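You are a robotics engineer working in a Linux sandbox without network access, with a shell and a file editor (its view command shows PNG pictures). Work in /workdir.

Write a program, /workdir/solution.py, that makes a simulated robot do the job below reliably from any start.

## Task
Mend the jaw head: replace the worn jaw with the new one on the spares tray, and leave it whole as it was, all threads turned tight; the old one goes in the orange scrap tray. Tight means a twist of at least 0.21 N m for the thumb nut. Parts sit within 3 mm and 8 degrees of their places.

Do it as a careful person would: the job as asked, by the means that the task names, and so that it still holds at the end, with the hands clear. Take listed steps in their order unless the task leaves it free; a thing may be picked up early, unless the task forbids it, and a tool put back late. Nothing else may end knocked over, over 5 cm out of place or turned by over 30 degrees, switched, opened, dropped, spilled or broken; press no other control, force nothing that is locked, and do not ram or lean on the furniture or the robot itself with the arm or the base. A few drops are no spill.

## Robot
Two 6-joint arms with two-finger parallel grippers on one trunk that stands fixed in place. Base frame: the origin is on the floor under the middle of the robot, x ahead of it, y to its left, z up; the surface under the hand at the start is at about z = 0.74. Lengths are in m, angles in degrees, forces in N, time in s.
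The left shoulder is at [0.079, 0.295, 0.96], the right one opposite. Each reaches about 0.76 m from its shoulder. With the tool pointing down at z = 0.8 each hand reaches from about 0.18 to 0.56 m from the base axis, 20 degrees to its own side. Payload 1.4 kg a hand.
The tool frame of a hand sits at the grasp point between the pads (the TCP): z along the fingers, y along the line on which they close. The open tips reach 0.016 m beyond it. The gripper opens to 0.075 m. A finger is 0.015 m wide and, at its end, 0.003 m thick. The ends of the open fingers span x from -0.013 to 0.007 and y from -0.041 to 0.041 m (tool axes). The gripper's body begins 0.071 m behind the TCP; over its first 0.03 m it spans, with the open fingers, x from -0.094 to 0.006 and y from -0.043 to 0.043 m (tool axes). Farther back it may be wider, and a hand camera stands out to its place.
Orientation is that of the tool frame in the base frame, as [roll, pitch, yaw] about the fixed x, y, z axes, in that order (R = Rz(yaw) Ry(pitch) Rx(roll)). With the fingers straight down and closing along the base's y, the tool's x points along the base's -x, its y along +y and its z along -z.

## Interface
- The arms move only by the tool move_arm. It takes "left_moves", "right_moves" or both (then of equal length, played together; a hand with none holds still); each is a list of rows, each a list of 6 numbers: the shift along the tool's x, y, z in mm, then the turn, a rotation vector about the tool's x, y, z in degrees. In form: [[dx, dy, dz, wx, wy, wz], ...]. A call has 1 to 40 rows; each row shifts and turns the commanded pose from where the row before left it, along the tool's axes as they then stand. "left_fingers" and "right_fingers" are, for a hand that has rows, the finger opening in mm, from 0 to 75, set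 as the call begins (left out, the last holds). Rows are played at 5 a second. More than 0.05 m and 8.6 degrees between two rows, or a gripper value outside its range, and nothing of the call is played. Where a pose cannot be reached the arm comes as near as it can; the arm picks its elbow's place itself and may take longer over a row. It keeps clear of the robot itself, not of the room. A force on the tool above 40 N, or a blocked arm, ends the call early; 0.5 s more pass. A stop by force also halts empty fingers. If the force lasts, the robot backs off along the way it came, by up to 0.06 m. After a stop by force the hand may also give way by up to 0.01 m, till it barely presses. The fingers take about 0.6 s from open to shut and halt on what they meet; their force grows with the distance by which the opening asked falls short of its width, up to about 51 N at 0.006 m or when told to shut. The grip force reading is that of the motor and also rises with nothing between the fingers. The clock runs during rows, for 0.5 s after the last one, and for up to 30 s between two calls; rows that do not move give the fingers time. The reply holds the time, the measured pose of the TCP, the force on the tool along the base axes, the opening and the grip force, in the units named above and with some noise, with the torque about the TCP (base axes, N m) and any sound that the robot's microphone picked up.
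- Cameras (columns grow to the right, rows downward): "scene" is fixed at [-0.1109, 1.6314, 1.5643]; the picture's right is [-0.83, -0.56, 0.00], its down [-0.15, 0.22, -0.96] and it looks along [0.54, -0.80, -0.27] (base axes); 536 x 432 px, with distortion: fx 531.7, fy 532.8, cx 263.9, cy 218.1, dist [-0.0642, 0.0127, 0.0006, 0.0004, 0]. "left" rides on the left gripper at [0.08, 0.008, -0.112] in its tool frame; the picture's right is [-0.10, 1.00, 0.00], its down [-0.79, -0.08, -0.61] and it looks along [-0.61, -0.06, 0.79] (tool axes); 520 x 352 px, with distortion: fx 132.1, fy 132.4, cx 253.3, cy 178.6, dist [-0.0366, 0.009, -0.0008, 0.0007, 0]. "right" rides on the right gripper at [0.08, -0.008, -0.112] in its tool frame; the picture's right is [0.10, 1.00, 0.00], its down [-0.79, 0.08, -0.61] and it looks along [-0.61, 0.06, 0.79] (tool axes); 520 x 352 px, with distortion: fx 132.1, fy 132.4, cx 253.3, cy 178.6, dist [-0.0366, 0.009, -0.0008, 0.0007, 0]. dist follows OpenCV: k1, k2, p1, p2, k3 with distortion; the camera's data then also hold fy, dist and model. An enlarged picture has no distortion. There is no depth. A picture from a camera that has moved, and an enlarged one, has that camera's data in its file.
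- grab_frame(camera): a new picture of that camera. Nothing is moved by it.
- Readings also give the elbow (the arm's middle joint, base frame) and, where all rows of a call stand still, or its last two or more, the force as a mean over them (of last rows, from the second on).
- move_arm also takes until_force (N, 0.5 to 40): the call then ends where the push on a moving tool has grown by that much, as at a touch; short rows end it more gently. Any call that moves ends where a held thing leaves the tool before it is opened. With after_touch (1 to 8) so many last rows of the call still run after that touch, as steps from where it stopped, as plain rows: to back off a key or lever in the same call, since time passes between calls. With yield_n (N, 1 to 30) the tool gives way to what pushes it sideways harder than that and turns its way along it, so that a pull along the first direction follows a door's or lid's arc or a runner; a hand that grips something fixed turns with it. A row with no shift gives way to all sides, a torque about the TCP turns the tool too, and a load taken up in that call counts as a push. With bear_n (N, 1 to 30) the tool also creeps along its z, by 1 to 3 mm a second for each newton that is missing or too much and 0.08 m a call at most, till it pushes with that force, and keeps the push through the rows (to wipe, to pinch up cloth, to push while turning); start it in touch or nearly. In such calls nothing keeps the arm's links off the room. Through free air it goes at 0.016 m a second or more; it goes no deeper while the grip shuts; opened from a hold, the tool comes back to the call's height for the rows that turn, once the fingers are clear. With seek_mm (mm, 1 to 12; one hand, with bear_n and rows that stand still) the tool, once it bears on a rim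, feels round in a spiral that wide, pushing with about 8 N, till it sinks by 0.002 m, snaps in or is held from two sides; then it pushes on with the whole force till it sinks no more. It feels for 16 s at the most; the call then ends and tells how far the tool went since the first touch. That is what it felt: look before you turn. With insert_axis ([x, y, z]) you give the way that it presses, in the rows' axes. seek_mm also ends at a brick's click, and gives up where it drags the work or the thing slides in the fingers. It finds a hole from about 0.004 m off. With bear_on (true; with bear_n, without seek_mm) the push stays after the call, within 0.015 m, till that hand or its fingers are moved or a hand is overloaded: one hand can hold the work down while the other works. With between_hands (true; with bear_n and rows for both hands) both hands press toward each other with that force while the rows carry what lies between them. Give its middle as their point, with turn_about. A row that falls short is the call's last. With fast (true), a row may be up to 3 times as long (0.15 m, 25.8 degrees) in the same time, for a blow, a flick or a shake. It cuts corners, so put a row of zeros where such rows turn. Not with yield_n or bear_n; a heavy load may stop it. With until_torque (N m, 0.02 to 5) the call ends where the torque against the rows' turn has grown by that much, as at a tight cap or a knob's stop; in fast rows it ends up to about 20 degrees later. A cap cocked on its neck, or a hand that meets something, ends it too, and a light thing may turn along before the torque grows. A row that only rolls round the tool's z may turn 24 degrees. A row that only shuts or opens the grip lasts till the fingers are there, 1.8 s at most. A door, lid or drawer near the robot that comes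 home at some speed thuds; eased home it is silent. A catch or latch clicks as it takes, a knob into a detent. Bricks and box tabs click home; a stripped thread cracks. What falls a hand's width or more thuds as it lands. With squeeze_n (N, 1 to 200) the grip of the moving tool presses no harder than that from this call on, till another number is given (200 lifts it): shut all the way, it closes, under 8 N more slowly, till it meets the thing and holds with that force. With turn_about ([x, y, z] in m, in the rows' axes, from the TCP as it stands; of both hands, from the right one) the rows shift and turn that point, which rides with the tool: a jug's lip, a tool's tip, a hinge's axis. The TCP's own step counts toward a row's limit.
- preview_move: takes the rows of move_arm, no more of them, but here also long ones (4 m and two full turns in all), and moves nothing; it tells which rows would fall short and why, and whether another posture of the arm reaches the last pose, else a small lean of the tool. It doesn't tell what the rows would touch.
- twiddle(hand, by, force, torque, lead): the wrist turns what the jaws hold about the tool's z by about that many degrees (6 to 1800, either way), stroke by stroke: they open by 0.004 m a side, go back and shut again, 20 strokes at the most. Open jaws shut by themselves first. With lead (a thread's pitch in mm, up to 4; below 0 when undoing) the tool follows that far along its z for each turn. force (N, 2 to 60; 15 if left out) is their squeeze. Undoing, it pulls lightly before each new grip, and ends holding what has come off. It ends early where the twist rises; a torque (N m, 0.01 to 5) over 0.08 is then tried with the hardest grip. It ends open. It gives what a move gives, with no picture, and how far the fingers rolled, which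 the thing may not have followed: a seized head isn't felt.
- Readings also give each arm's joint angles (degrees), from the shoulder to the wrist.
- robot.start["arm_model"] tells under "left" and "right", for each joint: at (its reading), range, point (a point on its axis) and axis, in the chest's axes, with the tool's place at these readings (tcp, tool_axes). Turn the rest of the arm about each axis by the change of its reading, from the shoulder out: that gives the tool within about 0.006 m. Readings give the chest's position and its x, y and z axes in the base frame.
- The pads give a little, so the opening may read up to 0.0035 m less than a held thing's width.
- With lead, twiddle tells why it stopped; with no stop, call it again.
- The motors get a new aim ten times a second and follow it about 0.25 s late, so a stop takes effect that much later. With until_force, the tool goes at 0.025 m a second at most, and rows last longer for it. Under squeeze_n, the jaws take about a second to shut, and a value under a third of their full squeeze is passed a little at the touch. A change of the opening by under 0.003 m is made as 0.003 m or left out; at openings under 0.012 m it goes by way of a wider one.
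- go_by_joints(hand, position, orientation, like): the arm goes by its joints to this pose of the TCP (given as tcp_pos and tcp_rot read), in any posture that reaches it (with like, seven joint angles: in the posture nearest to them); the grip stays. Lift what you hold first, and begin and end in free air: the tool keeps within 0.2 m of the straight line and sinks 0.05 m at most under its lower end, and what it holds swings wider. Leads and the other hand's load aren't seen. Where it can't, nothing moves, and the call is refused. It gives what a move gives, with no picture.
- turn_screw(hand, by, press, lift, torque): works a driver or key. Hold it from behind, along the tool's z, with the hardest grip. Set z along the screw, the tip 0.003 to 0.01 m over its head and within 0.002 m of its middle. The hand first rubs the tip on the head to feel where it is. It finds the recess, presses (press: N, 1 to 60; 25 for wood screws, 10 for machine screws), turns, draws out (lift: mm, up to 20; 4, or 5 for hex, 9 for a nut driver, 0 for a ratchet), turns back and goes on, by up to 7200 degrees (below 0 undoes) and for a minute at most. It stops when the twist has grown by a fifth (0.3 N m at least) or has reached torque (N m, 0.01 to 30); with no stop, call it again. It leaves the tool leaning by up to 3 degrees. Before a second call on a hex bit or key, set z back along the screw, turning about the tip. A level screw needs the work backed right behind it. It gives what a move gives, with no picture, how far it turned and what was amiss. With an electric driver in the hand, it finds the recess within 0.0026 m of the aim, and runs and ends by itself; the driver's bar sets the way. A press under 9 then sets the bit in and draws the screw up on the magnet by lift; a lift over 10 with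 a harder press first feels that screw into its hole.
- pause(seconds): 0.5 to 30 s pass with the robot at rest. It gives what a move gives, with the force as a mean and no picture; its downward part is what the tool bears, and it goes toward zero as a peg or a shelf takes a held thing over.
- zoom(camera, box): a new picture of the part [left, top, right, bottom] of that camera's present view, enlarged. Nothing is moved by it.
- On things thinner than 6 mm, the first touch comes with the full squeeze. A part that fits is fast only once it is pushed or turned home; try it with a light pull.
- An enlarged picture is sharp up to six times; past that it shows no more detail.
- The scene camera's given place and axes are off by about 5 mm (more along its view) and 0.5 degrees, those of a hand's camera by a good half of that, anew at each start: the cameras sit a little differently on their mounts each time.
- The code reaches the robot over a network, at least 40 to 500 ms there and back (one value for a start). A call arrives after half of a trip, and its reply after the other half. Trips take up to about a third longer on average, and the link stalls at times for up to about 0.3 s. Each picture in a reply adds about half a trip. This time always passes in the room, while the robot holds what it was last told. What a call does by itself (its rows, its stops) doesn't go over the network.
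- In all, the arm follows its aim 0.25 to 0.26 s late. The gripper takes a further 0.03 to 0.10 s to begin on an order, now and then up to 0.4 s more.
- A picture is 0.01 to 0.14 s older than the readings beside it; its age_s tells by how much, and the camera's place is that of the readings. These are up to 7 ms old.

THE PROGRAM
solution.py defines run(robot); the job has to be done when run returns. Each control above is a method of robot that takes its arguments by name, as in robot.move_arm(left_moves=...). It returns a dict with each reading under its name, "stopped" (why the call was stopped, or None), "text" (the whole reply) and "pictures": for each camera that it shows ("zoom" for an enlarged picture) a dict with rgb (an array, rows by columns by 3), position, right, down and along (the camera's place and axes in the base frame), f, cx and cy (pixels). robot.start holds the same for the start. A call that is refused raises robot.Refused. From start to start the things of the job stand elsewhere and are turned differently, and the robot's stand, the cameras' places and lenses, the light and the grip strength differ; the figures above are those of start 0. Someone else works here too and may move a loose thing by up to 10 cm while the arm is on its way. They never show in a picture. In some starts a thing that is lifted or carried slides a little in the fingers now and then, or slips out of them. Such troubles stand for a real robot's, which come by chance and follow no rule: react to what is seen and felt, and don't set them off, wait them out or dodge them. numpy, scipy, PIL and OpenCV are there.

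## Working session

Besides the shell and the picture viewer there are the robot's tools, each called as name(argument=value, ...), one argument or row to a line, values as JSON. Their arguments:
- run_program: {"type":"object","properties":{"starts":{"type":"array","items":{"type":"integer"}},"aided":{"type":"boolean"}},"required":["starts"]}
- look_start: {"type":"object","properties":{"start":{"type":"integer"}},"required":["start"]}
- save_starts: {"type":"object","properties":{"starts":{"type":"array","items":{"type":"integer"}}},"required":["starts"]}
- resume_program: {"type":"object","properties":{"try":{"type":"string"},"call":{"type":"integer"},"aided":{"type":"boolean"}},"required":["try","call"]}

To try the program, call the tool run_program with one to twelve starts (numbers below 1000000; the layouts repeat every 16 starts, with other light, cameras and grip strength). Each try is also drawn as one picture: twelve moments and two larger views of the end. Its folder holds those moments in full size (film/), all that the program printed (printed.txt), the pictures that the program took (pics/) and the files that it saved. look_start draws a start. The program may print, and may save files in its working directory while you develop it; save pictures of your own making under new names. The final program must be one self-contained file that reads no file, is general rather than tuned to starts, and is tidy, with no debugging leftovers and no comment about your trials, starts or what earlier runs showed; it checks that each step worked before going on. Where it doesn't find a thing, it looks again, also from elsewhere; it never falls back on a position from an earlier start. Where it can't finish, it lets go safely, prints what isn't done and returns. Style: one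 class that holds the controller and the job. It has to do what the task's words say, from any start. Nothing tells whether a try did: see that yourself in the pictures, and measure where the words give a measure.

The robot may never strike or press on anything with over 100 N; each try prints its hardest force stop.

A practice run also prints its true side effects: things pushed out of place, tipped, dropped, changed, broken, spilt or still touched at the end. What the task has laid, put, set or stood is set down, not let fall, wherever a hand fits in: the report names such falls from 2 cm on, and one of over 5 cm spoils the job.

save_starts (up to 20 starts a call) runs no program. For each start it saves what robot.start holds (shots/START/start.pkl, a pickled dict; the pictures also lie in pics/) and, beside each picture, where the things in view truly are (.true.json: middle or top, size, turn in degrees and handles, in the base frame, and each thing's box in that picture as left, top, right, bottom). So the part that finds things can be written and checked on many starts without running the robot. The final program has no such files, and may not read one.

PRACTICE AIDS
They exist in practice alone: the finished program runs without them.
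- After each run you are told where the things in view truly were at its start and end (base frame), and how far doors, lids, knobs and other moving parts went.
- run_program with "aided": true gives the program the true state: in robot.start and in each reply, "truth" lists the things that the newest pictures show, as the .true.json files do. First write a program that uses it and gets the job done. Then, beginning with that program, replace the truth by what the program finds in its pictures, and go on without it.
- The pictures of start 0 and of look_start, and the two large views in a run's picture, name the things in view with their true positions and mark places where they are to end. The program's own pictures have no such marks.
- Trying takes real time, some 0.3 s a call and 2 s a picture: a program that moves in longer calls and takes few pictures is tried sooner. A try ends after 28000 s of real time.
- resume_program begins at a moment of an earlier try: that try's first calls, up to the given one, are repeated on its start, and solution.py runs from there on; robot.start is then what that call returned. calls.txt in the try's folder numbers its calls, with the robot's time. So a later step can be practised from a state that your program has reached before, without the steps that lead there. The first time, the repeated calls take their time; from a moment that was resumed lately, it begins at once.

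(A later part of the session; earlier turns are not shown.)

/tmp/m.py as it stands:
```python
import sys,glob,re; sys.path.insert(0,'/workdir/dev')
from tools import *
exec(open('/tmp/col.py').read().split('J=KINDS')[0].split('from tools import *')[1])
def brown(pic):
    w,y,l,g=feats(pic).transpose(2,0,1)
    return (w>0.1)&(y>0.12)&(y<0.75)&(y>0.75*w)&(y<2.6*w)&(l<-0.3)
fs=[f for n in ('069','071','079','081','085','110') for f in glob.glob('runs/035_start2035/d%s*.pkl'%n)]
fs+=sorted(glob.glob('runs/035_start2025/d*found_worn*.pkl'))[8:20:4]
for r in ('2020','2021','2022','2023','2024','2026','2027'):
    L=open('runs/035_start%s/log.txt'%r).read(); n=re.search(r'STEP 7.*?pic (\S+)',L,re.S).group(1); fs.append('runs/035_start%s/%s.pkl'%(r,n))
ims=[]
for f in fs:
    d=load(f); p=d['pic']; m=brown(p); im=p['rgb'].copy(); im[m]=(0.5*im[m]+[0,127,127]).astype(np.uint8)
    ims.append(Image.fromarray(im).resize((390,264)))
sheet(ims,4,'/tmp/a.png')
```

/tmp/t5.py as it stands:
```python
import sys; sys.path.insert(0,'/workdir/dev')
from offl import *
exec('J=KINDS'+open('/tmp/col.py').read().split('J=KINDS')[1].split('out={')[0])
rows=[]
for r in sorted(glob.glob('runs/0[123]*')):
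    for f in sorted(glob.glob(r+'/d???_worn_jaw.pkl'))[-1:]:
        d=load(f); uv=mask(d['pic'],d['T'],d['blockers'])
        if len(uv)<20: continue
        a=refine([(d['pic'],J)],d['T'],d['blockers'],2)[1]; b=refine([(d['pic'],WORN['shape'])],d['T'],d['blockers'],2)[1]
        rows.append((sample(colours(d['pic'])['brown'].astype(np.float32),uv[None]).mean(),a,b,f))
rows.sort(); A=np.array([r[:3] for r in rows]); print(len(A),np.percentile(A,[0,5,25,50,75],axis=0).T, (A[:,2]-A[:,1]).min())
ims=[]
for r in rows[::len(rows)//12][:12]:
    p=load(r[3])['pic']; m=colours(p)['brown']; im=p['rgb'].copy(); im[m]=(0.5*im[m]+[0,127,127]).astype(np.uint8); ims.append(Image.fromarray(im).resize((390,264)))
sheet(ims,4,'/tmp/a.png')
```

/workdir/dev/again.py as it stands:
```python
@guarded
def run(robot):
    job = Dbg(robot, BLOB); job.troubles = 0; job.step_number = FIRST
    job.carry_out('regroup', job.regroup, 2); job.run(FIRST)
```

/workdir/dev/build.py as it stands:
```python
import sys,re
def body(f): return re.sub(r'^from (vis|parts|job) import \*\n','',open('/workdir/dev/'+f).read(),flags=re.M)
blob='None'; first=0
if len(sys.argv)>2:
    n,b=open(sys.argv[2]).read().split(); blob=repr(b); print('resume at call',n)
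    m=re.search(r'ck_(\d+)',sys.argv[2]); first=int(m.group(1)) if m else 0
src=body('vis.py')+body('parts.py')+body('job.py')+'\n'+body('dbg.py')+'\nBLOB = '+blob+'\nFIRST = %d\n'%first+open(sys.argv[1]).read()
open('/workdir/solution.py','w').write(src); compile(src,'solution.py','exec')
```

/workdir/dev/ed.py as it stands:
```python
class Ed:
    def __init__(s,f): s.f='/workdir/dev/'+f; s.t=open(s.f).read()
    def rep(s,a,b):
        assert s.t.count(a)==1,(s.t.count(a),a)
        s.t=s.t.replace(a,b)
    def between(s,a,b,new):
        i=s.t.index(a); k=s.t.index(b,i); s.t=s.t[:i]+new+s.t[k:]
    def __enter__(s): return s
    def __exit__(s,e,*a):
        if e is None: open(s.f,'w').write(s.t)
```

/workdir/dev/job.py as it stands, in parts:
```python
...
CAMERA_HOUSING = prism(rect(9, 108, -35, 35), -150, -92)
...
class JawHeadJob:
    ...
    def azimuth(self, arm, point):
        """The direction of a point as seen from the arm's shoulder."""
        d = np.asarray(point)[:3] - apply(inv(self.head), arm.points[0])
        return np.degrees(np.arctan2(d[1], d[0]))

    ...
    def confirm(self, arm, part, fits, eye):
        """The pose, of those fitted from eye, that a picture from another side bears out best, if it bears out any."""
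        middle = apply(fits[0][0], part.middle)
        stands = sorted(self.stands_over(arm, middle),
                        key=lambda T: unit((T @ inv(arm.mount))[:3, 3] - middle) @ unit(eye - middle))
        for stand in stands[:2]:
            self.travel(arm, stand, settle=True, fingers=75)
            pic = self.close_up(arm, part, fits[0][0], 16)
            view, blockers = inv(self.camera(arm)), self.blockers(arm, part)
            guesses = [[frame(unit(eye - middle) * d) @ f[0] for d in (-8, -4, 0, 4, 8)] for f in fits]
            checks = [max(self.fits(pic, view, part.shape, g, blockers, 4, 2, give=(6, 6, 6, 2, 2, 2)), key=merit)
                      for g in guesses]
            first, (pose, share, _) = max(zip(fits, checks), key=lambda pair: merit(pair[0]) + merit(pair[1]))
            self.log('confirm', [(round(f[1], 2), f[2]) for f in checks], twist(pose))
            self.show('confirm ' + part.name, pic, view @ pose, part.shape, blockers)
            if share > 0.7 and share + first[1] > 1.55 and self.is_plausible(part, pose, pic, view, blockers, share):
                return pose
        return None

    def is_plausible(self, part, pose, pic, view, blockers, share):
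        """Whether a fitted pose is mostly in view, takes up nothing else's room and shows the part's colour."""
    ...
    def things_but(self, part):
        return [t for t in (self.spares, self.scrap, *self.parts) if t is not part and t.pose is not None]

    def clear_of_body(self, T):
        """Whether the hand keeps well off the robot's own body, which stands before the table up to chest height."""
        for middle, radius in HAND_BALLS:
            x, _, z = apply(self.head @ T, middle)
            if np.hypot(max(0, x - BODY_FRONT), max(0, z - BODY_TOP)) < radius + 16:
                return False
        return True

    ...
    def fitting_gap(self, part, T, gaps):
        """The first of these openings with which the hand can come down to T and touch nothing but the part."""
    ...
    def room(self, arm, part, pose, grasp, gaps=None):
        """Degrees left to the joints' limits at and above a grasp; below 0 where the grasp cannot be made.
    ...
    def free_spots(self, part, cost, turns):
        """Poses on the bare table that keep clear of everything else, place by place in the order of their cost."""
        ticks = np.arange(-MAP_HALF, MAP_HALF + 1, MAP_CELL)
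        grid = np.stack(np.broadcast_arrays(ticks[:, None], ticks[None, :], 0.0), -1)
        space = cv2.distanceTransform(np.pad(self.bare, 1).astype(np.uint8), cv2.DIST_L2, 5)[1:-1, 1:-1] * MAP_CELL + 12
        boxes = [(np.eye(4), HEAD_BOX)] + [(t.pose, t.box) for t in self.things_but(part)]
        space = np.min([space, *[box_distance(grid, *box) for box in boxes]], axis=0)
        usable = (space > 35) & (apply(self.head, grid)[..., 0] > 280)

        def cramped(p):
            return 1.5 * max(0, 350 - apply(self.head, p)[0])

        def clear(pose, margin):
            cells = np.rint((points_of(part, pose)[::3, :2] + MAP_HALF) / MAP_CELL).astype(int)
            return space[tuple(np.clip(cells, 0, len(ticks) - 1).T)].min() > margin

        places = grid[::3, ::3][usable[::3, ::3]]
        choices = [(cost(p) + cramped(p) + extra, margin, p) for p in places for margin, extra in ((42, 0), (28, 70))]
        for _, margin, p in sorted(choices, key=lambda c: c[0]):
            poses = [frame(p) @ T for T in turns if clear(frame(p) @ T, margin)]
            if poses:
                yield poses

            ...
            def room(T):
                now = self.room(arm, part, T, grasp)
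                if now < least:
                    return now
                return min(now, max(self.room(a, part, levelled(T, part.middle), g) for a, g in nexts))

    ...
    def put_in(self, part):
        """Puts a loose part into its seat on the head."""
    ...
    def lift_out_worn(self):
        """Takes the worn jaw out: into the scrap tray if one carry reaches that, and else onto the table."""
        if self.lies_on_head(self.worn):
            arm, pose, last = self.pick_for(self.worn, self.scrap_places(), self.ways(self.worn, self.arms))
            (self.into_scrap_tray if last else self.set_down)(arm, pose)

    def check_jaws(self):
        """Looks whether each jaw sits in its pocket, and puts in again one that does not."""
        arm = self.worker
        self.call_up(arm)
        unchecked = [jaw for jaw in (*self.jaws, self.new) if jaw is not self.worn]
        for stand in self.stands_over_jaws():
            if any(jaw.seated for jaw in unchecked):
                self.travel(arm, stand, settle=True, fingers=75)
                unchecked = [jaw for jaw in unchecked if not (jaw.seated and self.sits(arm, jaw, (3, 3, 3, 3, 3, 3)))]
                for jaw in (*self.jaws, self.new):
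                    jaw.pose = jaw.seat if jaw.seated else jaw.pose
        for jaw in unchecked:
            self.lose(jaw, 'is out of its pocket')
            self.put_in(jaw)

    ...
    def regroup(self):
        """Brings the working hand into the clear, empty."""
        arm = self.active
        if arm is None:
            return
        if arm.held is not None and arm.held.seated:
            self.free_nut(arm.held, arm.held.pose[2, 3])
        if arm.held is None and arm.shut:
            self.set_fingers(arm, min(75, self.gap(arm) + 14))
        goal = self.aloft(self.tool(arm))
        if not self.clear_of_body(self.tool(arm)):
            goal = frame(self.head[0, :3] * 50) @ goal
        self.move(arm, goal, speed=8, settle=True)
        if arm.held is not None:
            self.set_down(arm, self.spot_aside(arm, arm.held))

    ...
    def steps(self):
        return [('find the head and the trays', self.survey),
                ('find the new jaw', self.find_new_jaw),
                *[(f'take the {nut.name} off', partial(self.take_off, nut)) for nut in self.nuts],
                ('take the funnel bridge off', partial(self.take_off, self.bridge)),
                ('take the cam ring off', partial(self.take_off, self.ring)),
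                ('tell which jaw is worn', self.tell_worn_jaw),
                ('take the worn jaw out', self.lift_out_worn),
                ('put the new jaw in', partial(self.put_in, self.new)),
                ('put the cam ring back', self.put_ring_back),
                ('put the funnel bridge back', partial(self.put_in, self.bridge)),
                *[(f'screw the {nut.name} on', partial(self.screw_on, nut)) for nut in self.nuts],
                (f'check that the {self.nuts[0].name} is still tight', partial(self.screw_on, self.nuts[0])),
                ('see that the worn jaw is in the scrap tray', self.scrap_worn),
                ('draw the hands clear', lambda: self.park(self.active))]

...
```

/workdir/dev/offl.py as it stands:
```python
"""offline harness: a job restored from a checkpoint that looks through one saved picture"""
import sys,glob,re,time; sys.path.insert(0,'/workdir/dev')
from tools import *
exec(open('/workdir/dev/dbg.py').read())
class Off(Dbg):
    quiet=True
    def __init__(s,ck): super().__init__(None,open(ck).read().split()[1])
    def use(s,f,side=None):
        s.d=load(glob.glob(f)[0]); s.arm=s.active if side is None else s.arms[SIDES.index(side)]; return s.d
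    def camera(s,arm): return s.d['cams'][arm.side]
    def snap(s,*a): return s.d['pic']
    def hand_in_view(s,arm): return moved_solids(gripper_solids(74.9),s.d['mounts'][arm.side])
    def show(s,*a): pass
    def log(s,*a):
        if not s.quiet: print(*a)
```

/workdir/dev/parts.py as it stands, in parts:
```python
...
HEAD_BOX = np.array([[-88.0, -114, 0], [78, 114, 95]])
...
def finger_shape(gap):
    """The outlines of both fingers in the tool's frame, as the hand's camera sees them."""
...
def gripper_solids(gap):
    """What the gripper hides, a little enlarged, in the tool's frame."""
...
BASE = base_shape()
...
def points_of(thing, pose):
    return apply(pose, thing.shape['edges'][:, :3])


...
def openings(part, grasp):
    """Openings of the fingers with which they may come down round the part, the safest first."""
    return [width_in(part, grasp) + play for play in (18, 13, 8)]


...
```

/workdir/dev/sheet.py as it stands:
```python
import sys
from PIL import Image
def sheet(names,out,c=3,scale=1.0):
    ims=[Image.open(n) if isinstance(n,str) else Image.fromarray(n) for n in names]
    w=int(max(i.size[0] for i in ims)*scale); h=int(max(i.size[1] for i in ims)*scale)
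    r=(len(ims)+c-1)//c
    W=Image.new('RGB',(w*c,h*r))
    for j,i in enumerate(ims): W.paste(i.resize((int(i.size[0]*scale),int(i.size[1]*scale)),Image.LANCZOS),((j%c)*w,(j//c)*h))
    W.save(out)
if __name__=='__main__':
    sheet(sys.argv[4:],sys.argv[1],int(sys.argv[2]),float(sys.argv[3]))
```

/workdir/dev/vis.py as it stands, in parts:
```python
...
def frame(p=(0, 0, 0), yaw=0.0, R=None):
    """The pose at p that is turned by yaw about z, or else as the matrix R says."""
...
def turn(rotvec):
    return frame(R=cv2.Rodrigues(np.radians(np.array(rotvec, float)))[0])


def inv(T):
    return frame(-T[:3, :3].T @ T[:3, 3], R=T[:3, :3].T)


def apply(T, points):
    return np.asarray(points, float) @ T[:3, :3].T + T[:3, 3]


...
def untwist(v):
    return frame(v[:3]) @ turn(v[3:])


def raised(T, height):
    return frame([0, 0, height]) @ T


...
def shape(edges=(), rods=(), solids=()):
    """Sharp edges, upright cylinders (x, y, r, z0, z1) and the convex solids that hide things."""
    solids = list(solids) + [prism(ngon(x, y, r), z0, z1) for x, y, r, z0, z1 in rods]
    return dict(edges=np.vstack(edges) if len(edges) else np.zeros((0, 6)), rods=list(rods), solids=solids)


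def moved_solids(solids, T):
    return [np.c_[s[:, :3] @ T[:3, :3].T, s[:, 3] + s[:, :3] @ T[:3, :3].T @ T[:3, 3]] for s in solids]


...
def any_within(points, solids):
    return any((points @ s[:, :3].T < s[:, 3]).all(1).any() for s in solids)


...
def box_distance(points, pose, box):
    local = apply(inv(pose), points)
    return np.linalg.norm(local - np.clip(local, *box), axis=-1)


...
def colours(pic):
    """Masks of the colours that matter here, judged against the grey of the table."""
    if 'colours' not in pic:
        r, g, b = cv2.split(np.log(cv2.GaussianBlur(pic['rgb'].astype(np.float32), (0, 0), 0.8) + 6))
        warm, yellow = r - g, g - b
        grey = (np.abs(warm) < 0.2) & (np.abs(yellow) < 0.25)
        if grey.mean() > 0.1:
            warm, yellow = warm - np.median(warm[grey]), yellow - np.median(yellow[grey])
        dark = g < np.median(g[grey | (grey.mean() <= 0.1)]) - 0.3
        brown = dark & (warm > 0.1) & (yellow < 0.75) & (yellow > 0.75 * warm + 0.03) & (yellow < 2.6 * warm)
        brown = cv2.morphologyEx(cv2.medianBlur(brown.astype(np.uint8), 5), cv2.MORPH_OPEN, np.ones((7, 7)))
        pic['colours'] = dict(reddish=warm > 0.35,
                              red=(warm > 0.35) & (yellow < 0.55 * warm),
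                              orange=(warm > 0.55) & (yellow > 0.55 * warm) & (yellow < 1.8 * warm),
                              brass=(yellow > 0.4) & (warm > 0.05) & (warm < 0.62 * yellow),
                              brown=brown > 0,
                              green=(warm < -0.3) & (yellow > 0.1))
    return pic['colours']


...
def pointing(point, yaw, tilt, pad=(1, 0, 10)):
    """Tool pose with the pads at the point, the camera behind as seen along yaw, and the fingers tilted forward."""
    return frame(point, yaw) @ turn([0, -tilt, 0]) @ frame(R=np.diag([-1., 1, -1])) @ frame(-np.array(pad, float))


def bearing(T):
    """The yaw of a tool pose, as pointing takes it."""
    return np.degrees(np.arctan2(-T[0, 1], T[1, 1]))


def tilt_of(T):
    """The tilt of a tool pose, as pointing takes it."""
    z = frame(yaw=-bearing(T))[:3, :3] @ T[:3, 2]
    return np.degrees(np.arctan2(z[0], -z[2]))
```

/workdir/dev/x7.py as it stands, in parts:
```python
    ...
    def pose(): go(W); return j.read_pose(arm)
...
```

View /tmp/a.png

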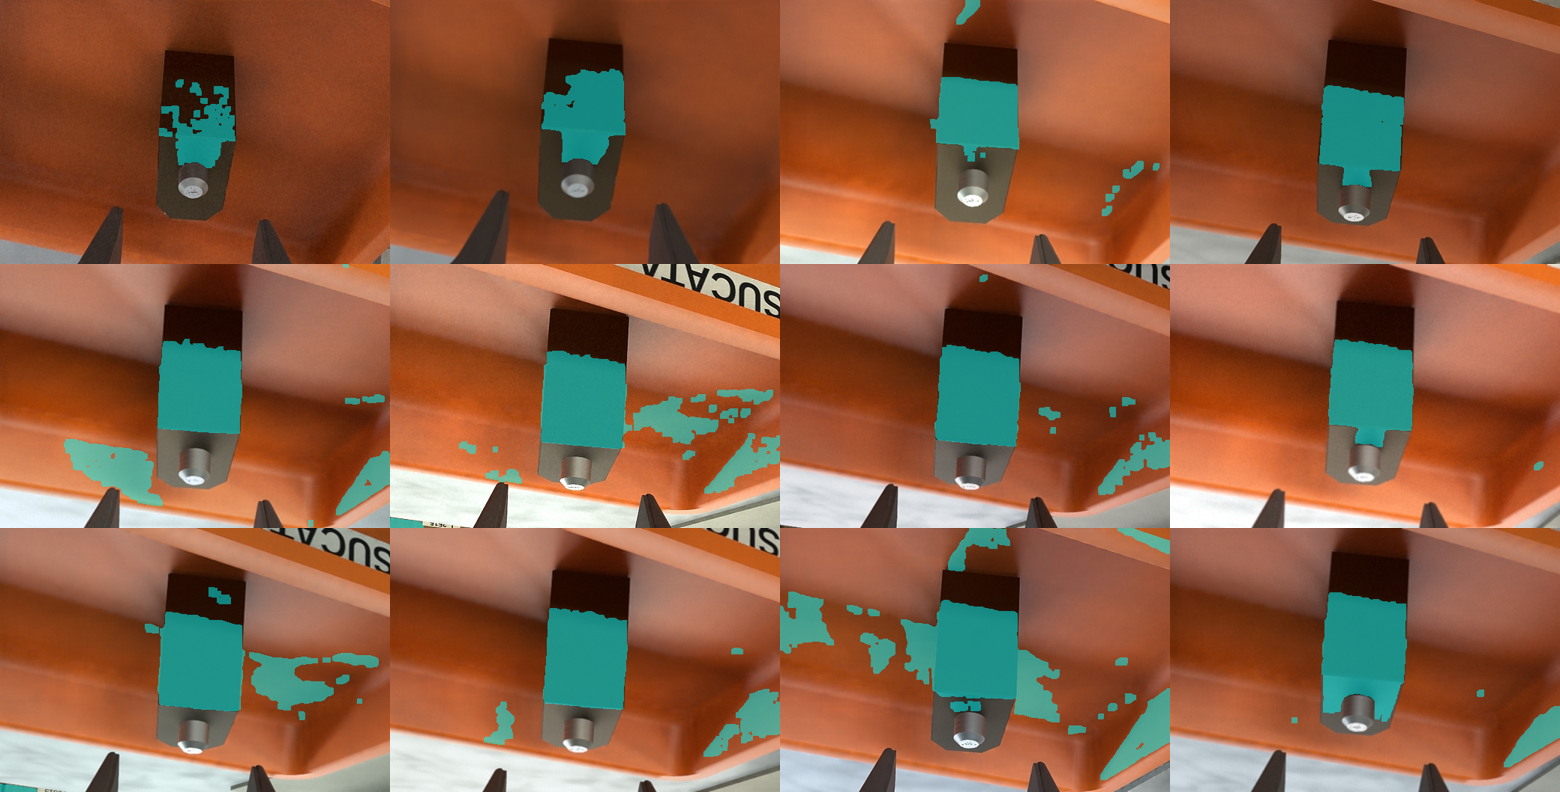

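```bash
cd /workdir && python3 - <<'E'
import sys; sys.path.insert(0,'dev')
from ed import Ed
with Ed('vis.py') as e:
    e.between("        grey = (np.abs(warm) < 0.2)","        pic['colours'] = dict(",
"""        grey = (np.abs(warm) < 0.2) & (np.abs(yellow) < 0.25)
        shade = np.median(g) - g
        if grey.mean() > 0.1:
            warm, yellow, shade = (channel - np.median(channel[grey]) for channel in (warm, yellow, shade))
        brown = (shade > 0.3) & (warm > 0.1) & (yellow > 0.75 * warm + 0.03) & (yellow < np.minimum(0.75, 2.6 * warm))
        brown |= (shade > 1.1) & (warm > 0.3) & (yellow > 0.3) & (yellow < warm)
        brown = cv2.morphologyEx(cv2.medianBlur(brown.astype(np.uint8), 5), cv2.MORPH_OPEN, np.ones((7, 7)))
""")
with Ed('job.py') as e:
    e.rep("""            if share > 0.7 and share + first[1] > 1.55 and self.is_plausible(part, pose, pic, view, blockers, share):
                return pose
        return None
""","""            borne_out = share > 0.7 and share + first[1] > 1.55 and self.is_supported(part, pose)
            if borne_out and self.is_plausible(part, pose, pic, view, blockers, share):
                return pose
        return None

    def is_supported(self, part, pose):
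        \"\"\"Whether the part, at this pose, would rest on the table, on the head or on another thing.\"\"\"
        points = points_of(part, pose)
        return min(points[:, 2].min(), *[box_distance(points, *box).min() for box in self.boxes_but(part)]) < 12
""")
    e.rep("""        boxes = [(np.eye(4), HEAD_BOX)] + [(t.pose, t.box) for t in self.things_but(part)]
        space = np.min([space, *[box_distance(grid, *box) for box in boxes]], axis=0)
""","""        space = np.min([space, *[box_distance(grid, *box) for box in self.boxes_but(part)]], axis=0)
""")
    e.rep("""    def clear_of_body(self, T):""","""    def boxes_but(self, part):
        return [(np.eye(4), HEAD_BOX)] + [(t.pose, t.box) for t in self.things_but(part)]

    def clear_of_body(self, T):""")
    e.rep("""    def check_jaws(self):""","""    def put_new_jaw_in(self):
        \"\"\"Puts the new jaw into the empty pocket; a worn jaw that has fallen back onto the head comes off first.\"\"\"
        self.lift_out_worn()
        self.put_in(self.new)

    def check_jaws(self):""")
    e.rep("partial(self.put_in, self.new)),","self.put_new_jaw_in),")
    e.rep('''        """Brings the working hand into the clear, empty."""
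        arm = self.active
''','''        """Brings the working hand into the clear, empty; what has been dropped will be looked for again."""
        for part in self.parts:
            part.lost |= part.dropped
        arm = self.active
''')
E
grep -n "dropped" dev/job.py; python3 /tmp/t5.py; cp /tmp/a.png /tmp/b.png; sed -i 's/^    return (w>0.1).*/    return colours(pic)["brown"]/' /tmp/m.py; python3 /tmp/m.py; python3 dev/sheet.py /tmp/c.png 1 0.7 /tmp/b.png /tmp/a.png
```

```text
50:                               dropped=False, barred=[], box=box_of(KINDS[kind]['shape']), **KINDS[kind])
169:                part.dropped = True
950:        part.pose, part.dropped = levelled(part.pose, part.middle), False
1274:            if in_tray and not worn.dropped:
1280:        """Brings the working hand into the clear, empty; what has been dropped will be looked for again."""
1282:            part.lost |= part.dropped
93 [[0.36 0.52 0.65 0.72 0.75]
 [0.7  0.82 0.88 0.91 0.94]
 [0.7  0.82 0.88 0.91 0.94]] 0.0
```

View /tmp/c.png

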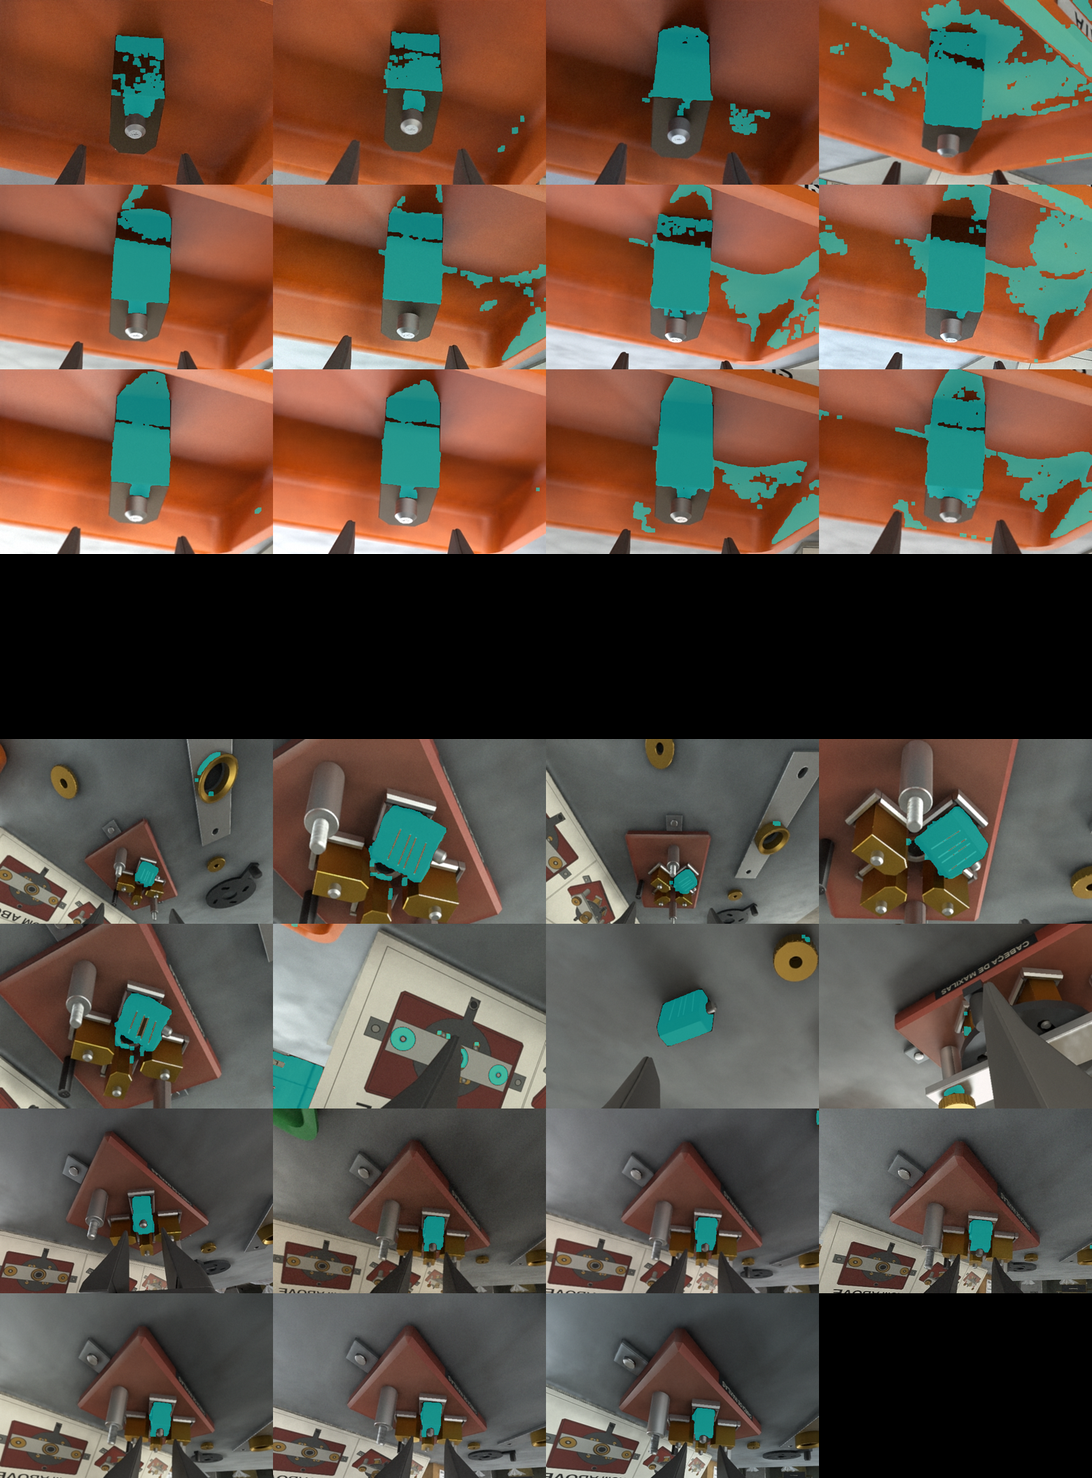

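```bash
cd /workdir && python3 - <<'E'
import sys; sys.path.insert(0,'dev')
from ed import Ed
with Ed('job.py') as e:
    e.rep('''        """Brings the working hand into the clear, empty; what has been dropped will be looked for again."""
        for part in self.parts:
            part.lost |= part.dropped
        arm = self.active
''','''        """Brings the working hand into the clear, empty."""
        arm = self.active
''')
    e.between('''        """Puts the new jaw into the empty pocket;''','''    def check_jaws''','''        """Puts the new jaw into the empty pocket; a worn jaw that was dropped is looked for anew before each retry."""
        self.lift_out_worn()
        self.worn.lost = self.worn.dropped
        self.put_in(self.new)

''')
E
python3 dev/build.py dev/again.py runs/035_start2035/ck_7t1.txt; python3 dev/final.py /tmp/final.py
```

```text
resume at call 339
1971 lines; over 130: 0 over 120: 0 max 120
```

resume_program(
  try="035_start2035",
  call=339,
  aided=true,
)

```text
start 2035: the program ran to its end; ended at 3167 s after 420 calls; force stops 0; side effects: none; picture: runs/036_start2035/film.png
truly, at the start (base frame, m): jaw middle [0.534, -0.179, 0.781], turned 90.0 degrees; jaw middle [0.285, -0.349, 0.765], turned -10.0 degrees; cam ring middle [0.522, -0.196, 0.812], turned -135.0 degrees; funnel bridge middle [0.534, -0.209, 0.82], turned -135.0 degrees; thumb nut middle [0.583, -0.159, 0.82], turned -135.0 degrees; thumb nut middle [0.484, -0.258, 0.82], turned -135.0 degrees; orange scrap tray top [0.403, -0.502, 0.744], turned -135.0 degrees; spares tray middle [0.289, -0.35, 0.748], turned -100.0 degrees; scrap tray middle [0.403, -0.502, 0.755], turned -135.0 degrees
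truly, at the end (base frame, m): jaw middle [0.534, -0.239, 0.781], turned -90.0 degrees; jaw middle [0.564, -0.209, 0.781], turned 0.0 degrees; jaw middle [0.534, -0.178, 0.781], turned 90.0 degrees; jaw middle [0.285, -0.349, 0.765], turned -10.0 degrees; cam ring middle [0.511, 0.023, 0.756], turned -75.0 degrees; funnel bridge middle [0.365, -0.166, 0.755], turned -135.0 degrees; thumb nut middle [0.463, -0.073, 0.747], turned -100.0 degrees; thumb nut middle [0.42, -0.346, 0.747], turned -94.0 degrees; worn jaw middle [0.503, -0.2, 0.777], turned 180.0 degrees; orange scrap tray top [0.403, -0.502, 0.744], turned -135.0 degrees; spares tray middle [0.289, -0.35, 0.748], turned -100.0 degrees; leaflet middle [0.711, -0.357, 0.873], turned -127.0 degrees; scrap tray middle [0.403, -0.502, 0.755], turned -135.0 degrees
Trying to take the worn jaw out: the worn jaw does not come out into the open.
Trying to take the worn jaw out: the worn jaw cannot be carried from where it lies.
Trying to take the worn jaw out: the worn jaw does not come out into the open.
Trying to take the worn jaw out: the worn jaw does not come out into the open.
Trying to take the worn jaw out: the worn jaw does not come out into the open.
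Trying to take the worn jaw out: the worn jaw is not where it was.
Trying to take the worn jaw out: the worn jaw cannot be carried from where it lies.
Trying to take the worn jaw out: the worn jaw does not come out into the open.
Not done: take the worn jaw out
```

```bash
cd /workdir; grep -E "slide|slid|TROUBLE|plan|confirm \[" runs/036_start2035/log.txt | cut -c1-200 | head -30; grep -n "confirm \[" runs/036_start2035/log.txt | awk -F'] \\[' '{print $2}' | sort | uniq -c | sort -rn | head -3
```

```text
 875.2 confirm [(0.73, 136), (0.84, 145), (0.72, 69)] [ -12.98  -29.18   31.48   28.81  -78.93 -112.18]
 875.2 slide right 57.37 20.0 [-55. -33.   0.]
 901.4 slid tool [-78.38 -52.73  51.61] lag [ 3.41  0.4   0.22 -0.19 -0.62 -0.09] F [-0.4, 0.6, -0.4] T [-0.04, -0.02, -0.01] gap 0.0 40.9
 954.0 confirm [(0.92, 118), (0.79, 119), (0.69, 123), (0.57, 123)] [ -13.14  -31.27   30.67   31.54  -80.42 -114.7 ]
 954.0 slide right 57.25 20.0 [-44. -44.   0.]
 980.0 slid tool [-67.73 -65.64  49.71] lag [ 2.82 -1.28 -1.66 -0.62 -0.22 -0.05] F [-0.1, -0.1, 0.2] T [-0.01, 0.04, 0.01] gap 0.0 42.0
1031.1 confirm [(0.94, 117), (0.76, 119), (0.56, 62)] [ -12.52  -31.09   30.02   31.76  -79.76 -114.63]
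1031.1 slide right 57.2 20.0 [-55. -33.   0.]
1052.0 slid tool [-79.96 -54.44  49.62] lag [ 1.93 -1.26 -1.96 -0.37 -0.3   0.  ] F [-0.1, -0.1, 0.1] T [-0.02, 0.01, -0.01] gap 0.0 39.7
1104.3 confirm [(0.96, 119), (0.78, 118), (0.72, 120), (0.61, 114)] [ -12.23  -31.89   30.85   31.89  -80.4  -114.92]
1104.3 slide right 57.11 20.0 [-55. -33.   0.]
1126.2 slid tool [-79.26 -53.86  50.2 ] lag [ 2.42 -0.18 -1.26 -0.35 -0.48 -0.24] F [1.0, 0.6, -0.1] T [-0.03, -0.06, 0.01] gap 0.0 41.1
1128.0 TROUBLE the worn jaw does not come out into the open
1199.5 confirm [(0.88, 119), (0.77, 119), (0.46, 126), (0.58, 79)] [ -11.95  -33.13   31.68   31.12  -81.54 -114.2 ]
1199.5 slide right 57.0 20.0 [-55. -33.   0.]
1226.2 slid tool [-79.54 -54.98  49.56] lag [ 1.86 -1.1  -2.18 -0.54 -0.3  -0.12] F [0.2, -0.6, 0.1] T [0.01, 0.04, 0.02] gap 0.0 39.4
1291.9 confirm [(0.86, 121), (0.78, 119)] [ -12.75  -33.69   33.3    30.46  -82.43 -113.55]
1291.9 slide right 57.05 20.0 [-44. -44.   0.]
1318.3 slid tool [-68.51 -66.4   50.42] lag [ 2.36 -1.01 -1.19 -0.6  -0.38 -0.09] F [-0.2, 0.5, -0.9] T [-0.02, 0.0, 0.01] gap 0.0 41.7
1369.8 confirm [(0.98, 119), (0.75, 120), (0.65, 103), (0.71, 121)] [ -12.2   -30.41   29.23   31.7   -78.62 -114.94]
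1369.8 slide right 57.2 20.0 [-55. -33.   0.]
1390.6 slid tool [-78.32 -50.23  51.01] lag [ 3.88  2.78 -0.6   0.25 -0.75 -0.25] F [0.3, 0.6, 0.0] T [-0.02, -0.05, 0.01] gap 0.0 41.8
1442.1 confirm [(0.95, 128), (0.72, 126), (0.81, 117), (0.7, 133)] [ -12.    -26.95   26.72   31.97  -75.84 -116.59]
1442.1 TROUBLE the worn jaw cannot be carried from where it lies
1490.8 confirm [(0.8, 146), (0.59, 138), (0.55, 140), (0.51, 126)] [ -12.54  -29.69   31.87   28.62  -79.65 -112.29]
1490.8 slide right 57.29 20.0 [-55. -33.   0.]
1516.9 slid tool [-78.66 -53.93  49.82] lag [ 2.48  0.2  -1.33 -0.12 -0.6  -0.24] F [0.5, 0.5, -1.0] T [0.02, -0.04, -0.02] gap 0.0 41.4
1579.9 confirm [(0.97, 121), (0.82, 120), (0.71, 133), (0.45, 58)] [ -12.78  -30.16   29.25   31.97  -77.84 -115.72]
1579.9 slide right 57.27 20.0 [-55. -33.   0.]
1600.8 slid tool [-78.03 -51.62  50.22] lag [ 3.66  1.77 -1.29  0.09 -0.81 -0.08] F [0.2, -0.4, -0.2] T [-0.04, -0.03, 0.0] gap 0.0 40.5
      1  -13.28  -31.13   30.33   30.87  -83.1  -113.91]
      1  -13.24  -31.01   30.43   31.78  -79.75 -114.69]
      1  -13.14  -31.27   30.67   31.54  -80.42 -114.7 ]
```

```bash
cd /workdir && cat > /tmp/t6.py <<'E'
import sys; sys.path.insert(0,'/workdir/dev')
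from offl import *
R='runs/035_start2035/'; j=Off(R+'ck_7t1.txt'); w=j.worn; w.lost=False
w.pose=untwist(np.array([-12.5,-30.5,30.,31.5,-79.8,-114.6])); print(w.pose, apply(w.pose,w.middle))
for p,roll,yaws in [((4,0,21.5),90,(0,180)),((4,0,21.5),-90,(0,180)),((4,3,21.5),-90,(0,180)),((13,3,18),-90,(0,180)),((-6,3,18),-90,(0,180)),((1,0,23),0,(90,-90)),((1,0,31),0,(90,-90)),((1,3,31),0,(90,-90)),((1,5,31),0,(90,-90)),((1,4,23),0,(90,-90))]:
    out=[]
    for yaw in yaws:
        for tilt in range(-180,180,10):
            g=frame(p)@turn([roll,0,0])@pointing([0,0,0],yaw,tilt); T=w.pose@g
            if T[2,2]>-.64: continue
            gap=j.fitting_gap(w,T,openings(w,g)); r=[round(j.room(a,w,w.pose,g)) for a in j.arms]
            if gap: out.append((yaw,tilt,round(bearing(T)),round(tilt_of(T)),gap,r))
    print(p,roll,out)
E
python3 /tmp/t6.py; cat dev/fallsim.py | head -40
```

```text
[[ -0.71   0.26  -0.65 -12.5 ]
 [ -0.7   -0.24   0.67 -30.5 ]
 [  0.02   0.94   0.35  30.  ]
 [  0.     0.     0.     1.  ]] [-24.22 -18.41  36.36]
(4, 0, 21.5) 90 []
(4, 0, 21.5) -90 []
(4, 3, 21.5) -90 []
(13, 3, 18) -90 [(0, -40, -136, -41, 56, [-90, -90])]
(-6, 3, 18) -90 []
(1, 0, 23) 0 []
(1, 0, 31) 0 []
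(1, 3, 31) 0 []
(1, 5, 31) 0 []
(1, 4, 23) 0 []
import sys; sys.path.insert(0,'/workdir/dev')
from plansim import *
rng=np.random.default_rng(int(sys.argv[2])); 
for trial in range(int(sys.argv[3])):
    j=restore(sys.argv[1]); kind=rng.choice(['nut','nut','jaw','jaw','bridge'])
    if kind=='nut' and rng.random()<.5: part=j.nuts[0]; part.seated=False
    else:
        strip(j,True); part={'nut':j.nuts[1],'jaw':j.new,'bridge':j.bridge}[kind]; j.worn.pose=raised(j.scrap.pose,4)
    L=lies(part); k=rng.integers(0,len(L))
    while True:
        p=np.r_[rng.uniform(-280,150),rng.uniform(-280,280),0]; T=frame(p,rng.uniform(0,360))@L[k][0]; P=points_of(part,T)
        if apply(j.head,p)[0]>230 and min(box_distance(P,*b).min() for b in [(np.eye(4),HEAD_BOX*[.7,.85,1])]+[(t.pose,t.box) for t in j.things_but(part) if not getattr(t,'seated',0)])>2: break
    part.pose=T; t=time.time()
    try: r=fetch(j,part,*j.homing(part),quiet=len(sys.argv)<5)
    except RuntimeError as e: r='FAIL %s lean %d at %s'%(e,lean(part.pose),part.pose[:2,3].round())
    print(kind,k,p[:2].round(),'base',apply(j.head,p)[:2].round(),'relays',r,'t',round(time.time()-t,1),flush=True)
```

```bash
cd /workdir && cat > /tmp/t6.py <<'E'
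import sys; sys.path.insert(0,'/workdir/dev')
from offl import *
R='runs/035_start2035/'; j=Off(R+'ck_7t1.txt'); w=j.worn; w.lost=False
w.pose=untwist(np.array([-12.5,-30.5,30.,31.5,-79.8,-114.6]))
def why(T,gap):
    A=[raised(T,z) for z in (0,15,30,50)]; out=set()
    names=[('base',BASE['edges'][:,:3],BASE['solids'])]+[(t.name,points_of(t,t.pose),moved_solids(t.shape['solids'],raised(t.pose,-2))) for t in j.things_but(w)]
    F=np.vstack([apply(a,finger_shape(gap)['edges'][:,:3]) for a in A])
    for n,E,S in names:
        P=np.vstack([apply(inv(a),E) for a in A])
        if any_within(P,gripper_solids(gap)): out.add(n[-3:])
        if any_within(P,[CAMERA_HOUSING]): out.add('cam')
        if any_within(F,S): out.add(n[-3:]+'*')
    return ','.join(sorted(out)) or 'OK'
for p,roll,yaws,gap in [((13,y,18),-90,(0,180),44) for y in (3,6,8)]+[((-8,5,18),-90,(0,180),44),((4,5,21.5),-90,(0,180),51),((1,5,31),0,(90,-90),42),((1,7,33),0,(90,-90),42)]:
    print(p,roll)
    for yaw in yaws:
        out=[]
        for tilt in range(-180,180,12):
            g=frame(p)@turn([roll,0,0])@pointing([0,0,0],yaw,tilt); T=w.pose@g
            if T[2,2]>-.64: continue
            y=why(T,gap); out.append('%d:%s%s'%(tilt,y,[round(j.room(a,w,w.pose,g,[gap])) for a in j.arms] if y=='OK' else '')); b=round(bearing(T))
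        print('   ',yaw,'bearing',b,' '.join(out))
print(j.azimuth(j.arms[0],np.zeros(3)),j.azimuth(j.arms[1],np.zeros(3)))
E
python3 /tmp/t6.py
```

```text
(13, 3, 18) -90
    0 bearing -136 -36:OK[-90, -90] -24:ase,ase* -12:ase,ase* 0:ase 12:ase 24:ase 36:ase
    180 bearing 44 -36:ase,w 2,w 2*,w 4,w 4* -24:ase,w 2,w 2*,w 4,w 4* -12:ase,w 4,w 4* 0:ase,ase*,w 4 12:ase,ase* 24:ase 36:ase
(13, 6, 18) -90
    0 bearing -136 -36:OK[-90, -90] -24:ase,ase* -12:ase,ase* 0:ase 12:ase 24:ase 36:ase
    180 bearing 44 -36:ase,w 2,w 2*,w 4,w 4* -24:ase,w 2,w 4,w 4* -12:ase,w 4,w 4* 0:ase,ase* 12:ase,ase* 24:ase 36:ase
(13, 8, 18) -90
    0 bearing -136 -36:OK[-90, -90] -24:ase,ase* -12:ase,ase* 0:ase 12:ase 24:ase 36:ase
    180 bearing 44 -36:ase,w 2,w 2*,w 4,w 4* -24:ase,w 4,w 4* -12:ase,w 4,w 4* 0:ase,ase* 12:ase 24:ase 36:ase
(-8, 5, 18) -90
    0 bearing -136 -36:ase,ase* -24:ase -12:ase 0:ase 12:ase,w 4 24:ase,w 4,w 4* 36:w 2,w 4,w 4*
    180 bearing 44 -36:ase,w 2,w 2*,w 4,w 4* -24:ase,w 2,w 2*,w 4,w 4* -12:w 2,w 2*,w 4,w 4* 0:w 2,w 2*,w 4,w 4* 12:w 2,w 4,w 4* 24:ase,ase*,w 4,w 4* 36:ase,ase*
(4, 5, 21.5) -90
    0 bearing -136 -36:ase,ase* -24:ase,ase* -12:ase 0:ase 12:ase 24:ase 36:w 4,w 4*
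    180 bearing 44 -36:ase,w 2,w 2*,w 4,w 4* -24:ase,w 2,w 4,w 4* -12:w 4,w 4* 0:ase,w 4,w 4* 12:ase,ase* 24:ase,ase* 36:ase
(1, 5, 31) 0
    90 bearing -45 -108:ase,ase*,w 2,w 2*,w 4,w 4* -96:ase,ase*,w 2,w 2*,w 4,w 4* -84:ase,w 2,w 2*,w 4 -72:w 2,w 2* -60:w 2,w 2* -48:w 2,w 2* -36:w 2,w 2* -24:w 2,w 2*
    -90 bearing 135 24:w 2,w 2* 36:w 2,w 2* 48:w 2,w 2* 60:w 2,w 2* 72:w 2,w 2* 84:w 2,w 2* 96:w 2,w 2* 108:w 2
(1, 7, 33) 0
    90 bearing -45 -108:ase,ase*,w 2,w 2*,w 4,w 4* -96:ase,ase*,w 2,w 2*,w 4,w 4* -84:ase,w 2,w 2* -72:w 2,w 2* -60:w 2,w 2* -48:w 2,w 2* -36:w 2,w 2* -24:w 2,w 2*
    -90 bearing 135 24:w 2,w 2* 36:w 2,w 2* 48:w 2,w 2* 60:w 2,w 2* 72:w 2,w 2* 84:w 2,w 2* 96:w 2 108:w 2
-2.4431004057980137 55.99224038680193
```

```bash
cd /workdir && python3 - <<'E'
s=open('/tmp/t6.py').read()
s=s[:s.index('for p,roll,yaws,gap')]+'''
for p,roll,yaws,gaps in [((13,y,18),-90,(0,180),(54,49,44)) for y in (0,3,6)]+[((4,y,21.5),-90,(0,180),(61,56,51)) for y in (0,4)]:
    print(p,roll)
    for yaw in yaws:
        out=[]
        for tilt in (-42,-36,-25,-10,4,12,20,28,36,43):
            g=frame(p)@turn([roll,0,0])@pointing([0,0,0],yaw,tilt); T=w.pose@g
            T=pointing(apply(T,[1,0,10]),bearing(T),tilt_of(T)); g=inv(w.pose)@T
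            gap=j.fitting_gap(w,T,gaps); b=round(bearing(T))
            out.append('%d:%s'%(tilt,'%d%s'%(gap,[round(j.room(a,w,w.pose,g,gaps)) for a in j.arms]) if gap else why(T,gaps[-1])))
        print('   ',yaw,'bearing',b,' '.join(out))
'''
open('/tmp/t7.py','w').write(s)
E
python3 /tmp/t7.py; python3 -c "import mujoco" 2>&1 | tail -1
```

```text
(13, 0, 18) -90
    0 bearing -136 -42:dge -36:54[-90, -90] -25:54[-90, -90] -10:54[-90, -90] 4:54[-90, -90] 12:54[-90, -90] 20:54[-90, -90] 28:54[-90, -90] 36:54[-90, -90] 43:54[-90, -90]
    180 bearing 44 -42:ase,w 1,w 2,w 2*,w 4,w 4* -36:ase,w 2,w 2*,w 4,w 4* -25:ase,w 2,w 2*,w 4,w 4* -10:w 2,w 2*,w 4,w 4* 4:54[-85, 24] 12:54[-71, 39] 20:54[-57, 41] 28:54[-43, 30] 36:54[-30, 20] 43:54[-20, 12]
(13, 3, 18) -90
    0 bearing -136 -42:dge -36:54[-90, -90] -25:54[-90, -90] -10:54[-90, -90] 4:54[-90, -90] 12:54[-90, -90] 20:54[-90, -90] 28:54[-90, -90] 36:54[-90, -90] 43:54[-90, -90]
    180 bearing 44 -42:ase,w 1,w 2,w 2*,w 4,w 4* -36:ase,w 2,w 2*,w 4,w 4* -25:ase,w 2,w 2*,w 4,w 4* -10:w 2,w 4 4:54[-86, 24] 12:54[-72, 39] 20:54[-57, 41] 28:54[-44, 30] 36:54[-31, 20] 43:54[-21, 12]
(13, 6, 18) -90
    0 bearing -136 -42:54[-90, -90] -36:54[-90, -90] -25:54[-90, -90] -10:54[-90, -90] 4:54[-90, -90] 12:54[-90, -90] 20:54[-90, -90] 28:54[-90, -90] 36:54[-90, -90] 43:54[-90, -90]
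    180 bearing 44 -42:ase,w 1,w 2,w 2*,w 4,w 4* -36:ase,w 2,w 2*,w 4,w 4* -25:ase,w 2,w 2*,w 4,w 4* -10:54[-190, -10] 4:54[-87, 24] 12:54[-72, 39] 20:54[-58, 41] 28:54[-45, 30] 36:54[-32, 20] 43:54[-21, 12]
(4, 0, 21.5) -90
    0 bearing -136 -42:dge -36:61[-90, -90] -25:61[-90, -90] -10:61[-90, -90] 4:61[-90, -90] 12:61[-90, -90] 20:61[-90, -90] 28:61[-90, -90] 36:w 2 43:w 2,w 2*,w 4
    180 bearing 44 -42:ase,w 2,w 2*,w 4,w 4* -36:ase,w 2,w 2*,w 4,w 4* -25:ase,w 2,w 2*,w 4,w 4* -10:w 2,w 2*,w 4,w 4* 4:w 2,w 4 12:61[-73, 37] 20:61[-59, 44] 28:61[-45, 33] 36:61[-32, 23] 43:61[-21, 15]
(4, 4, 21.5) -90
    0 bearing -136 -42:dge -36:61[-90, -90] -25:61[-90, -90] -10:61[-90, -90] 4:61[-90, -90] 12:61[-90, -90] 20:61[-90, -90] 28:61[-90, -90] 36:61[-90, -90] 43:w 2,w 4
    180 bearing 44 -42:ase,w 2,w 2*,w 4,w 4* -36:ase,w 2,w 2*,w 4,w 4* -25:ase,w 2,w 2*,w 4,w 4* -10:w 2,w 2*,w 4,w 4* 4:61[-88, 22] 12:61[-74, 37] 20:61[-59, 44] 28:61[-46, 33] 36:61[-33, 23] 43:61[-22, 15]
```

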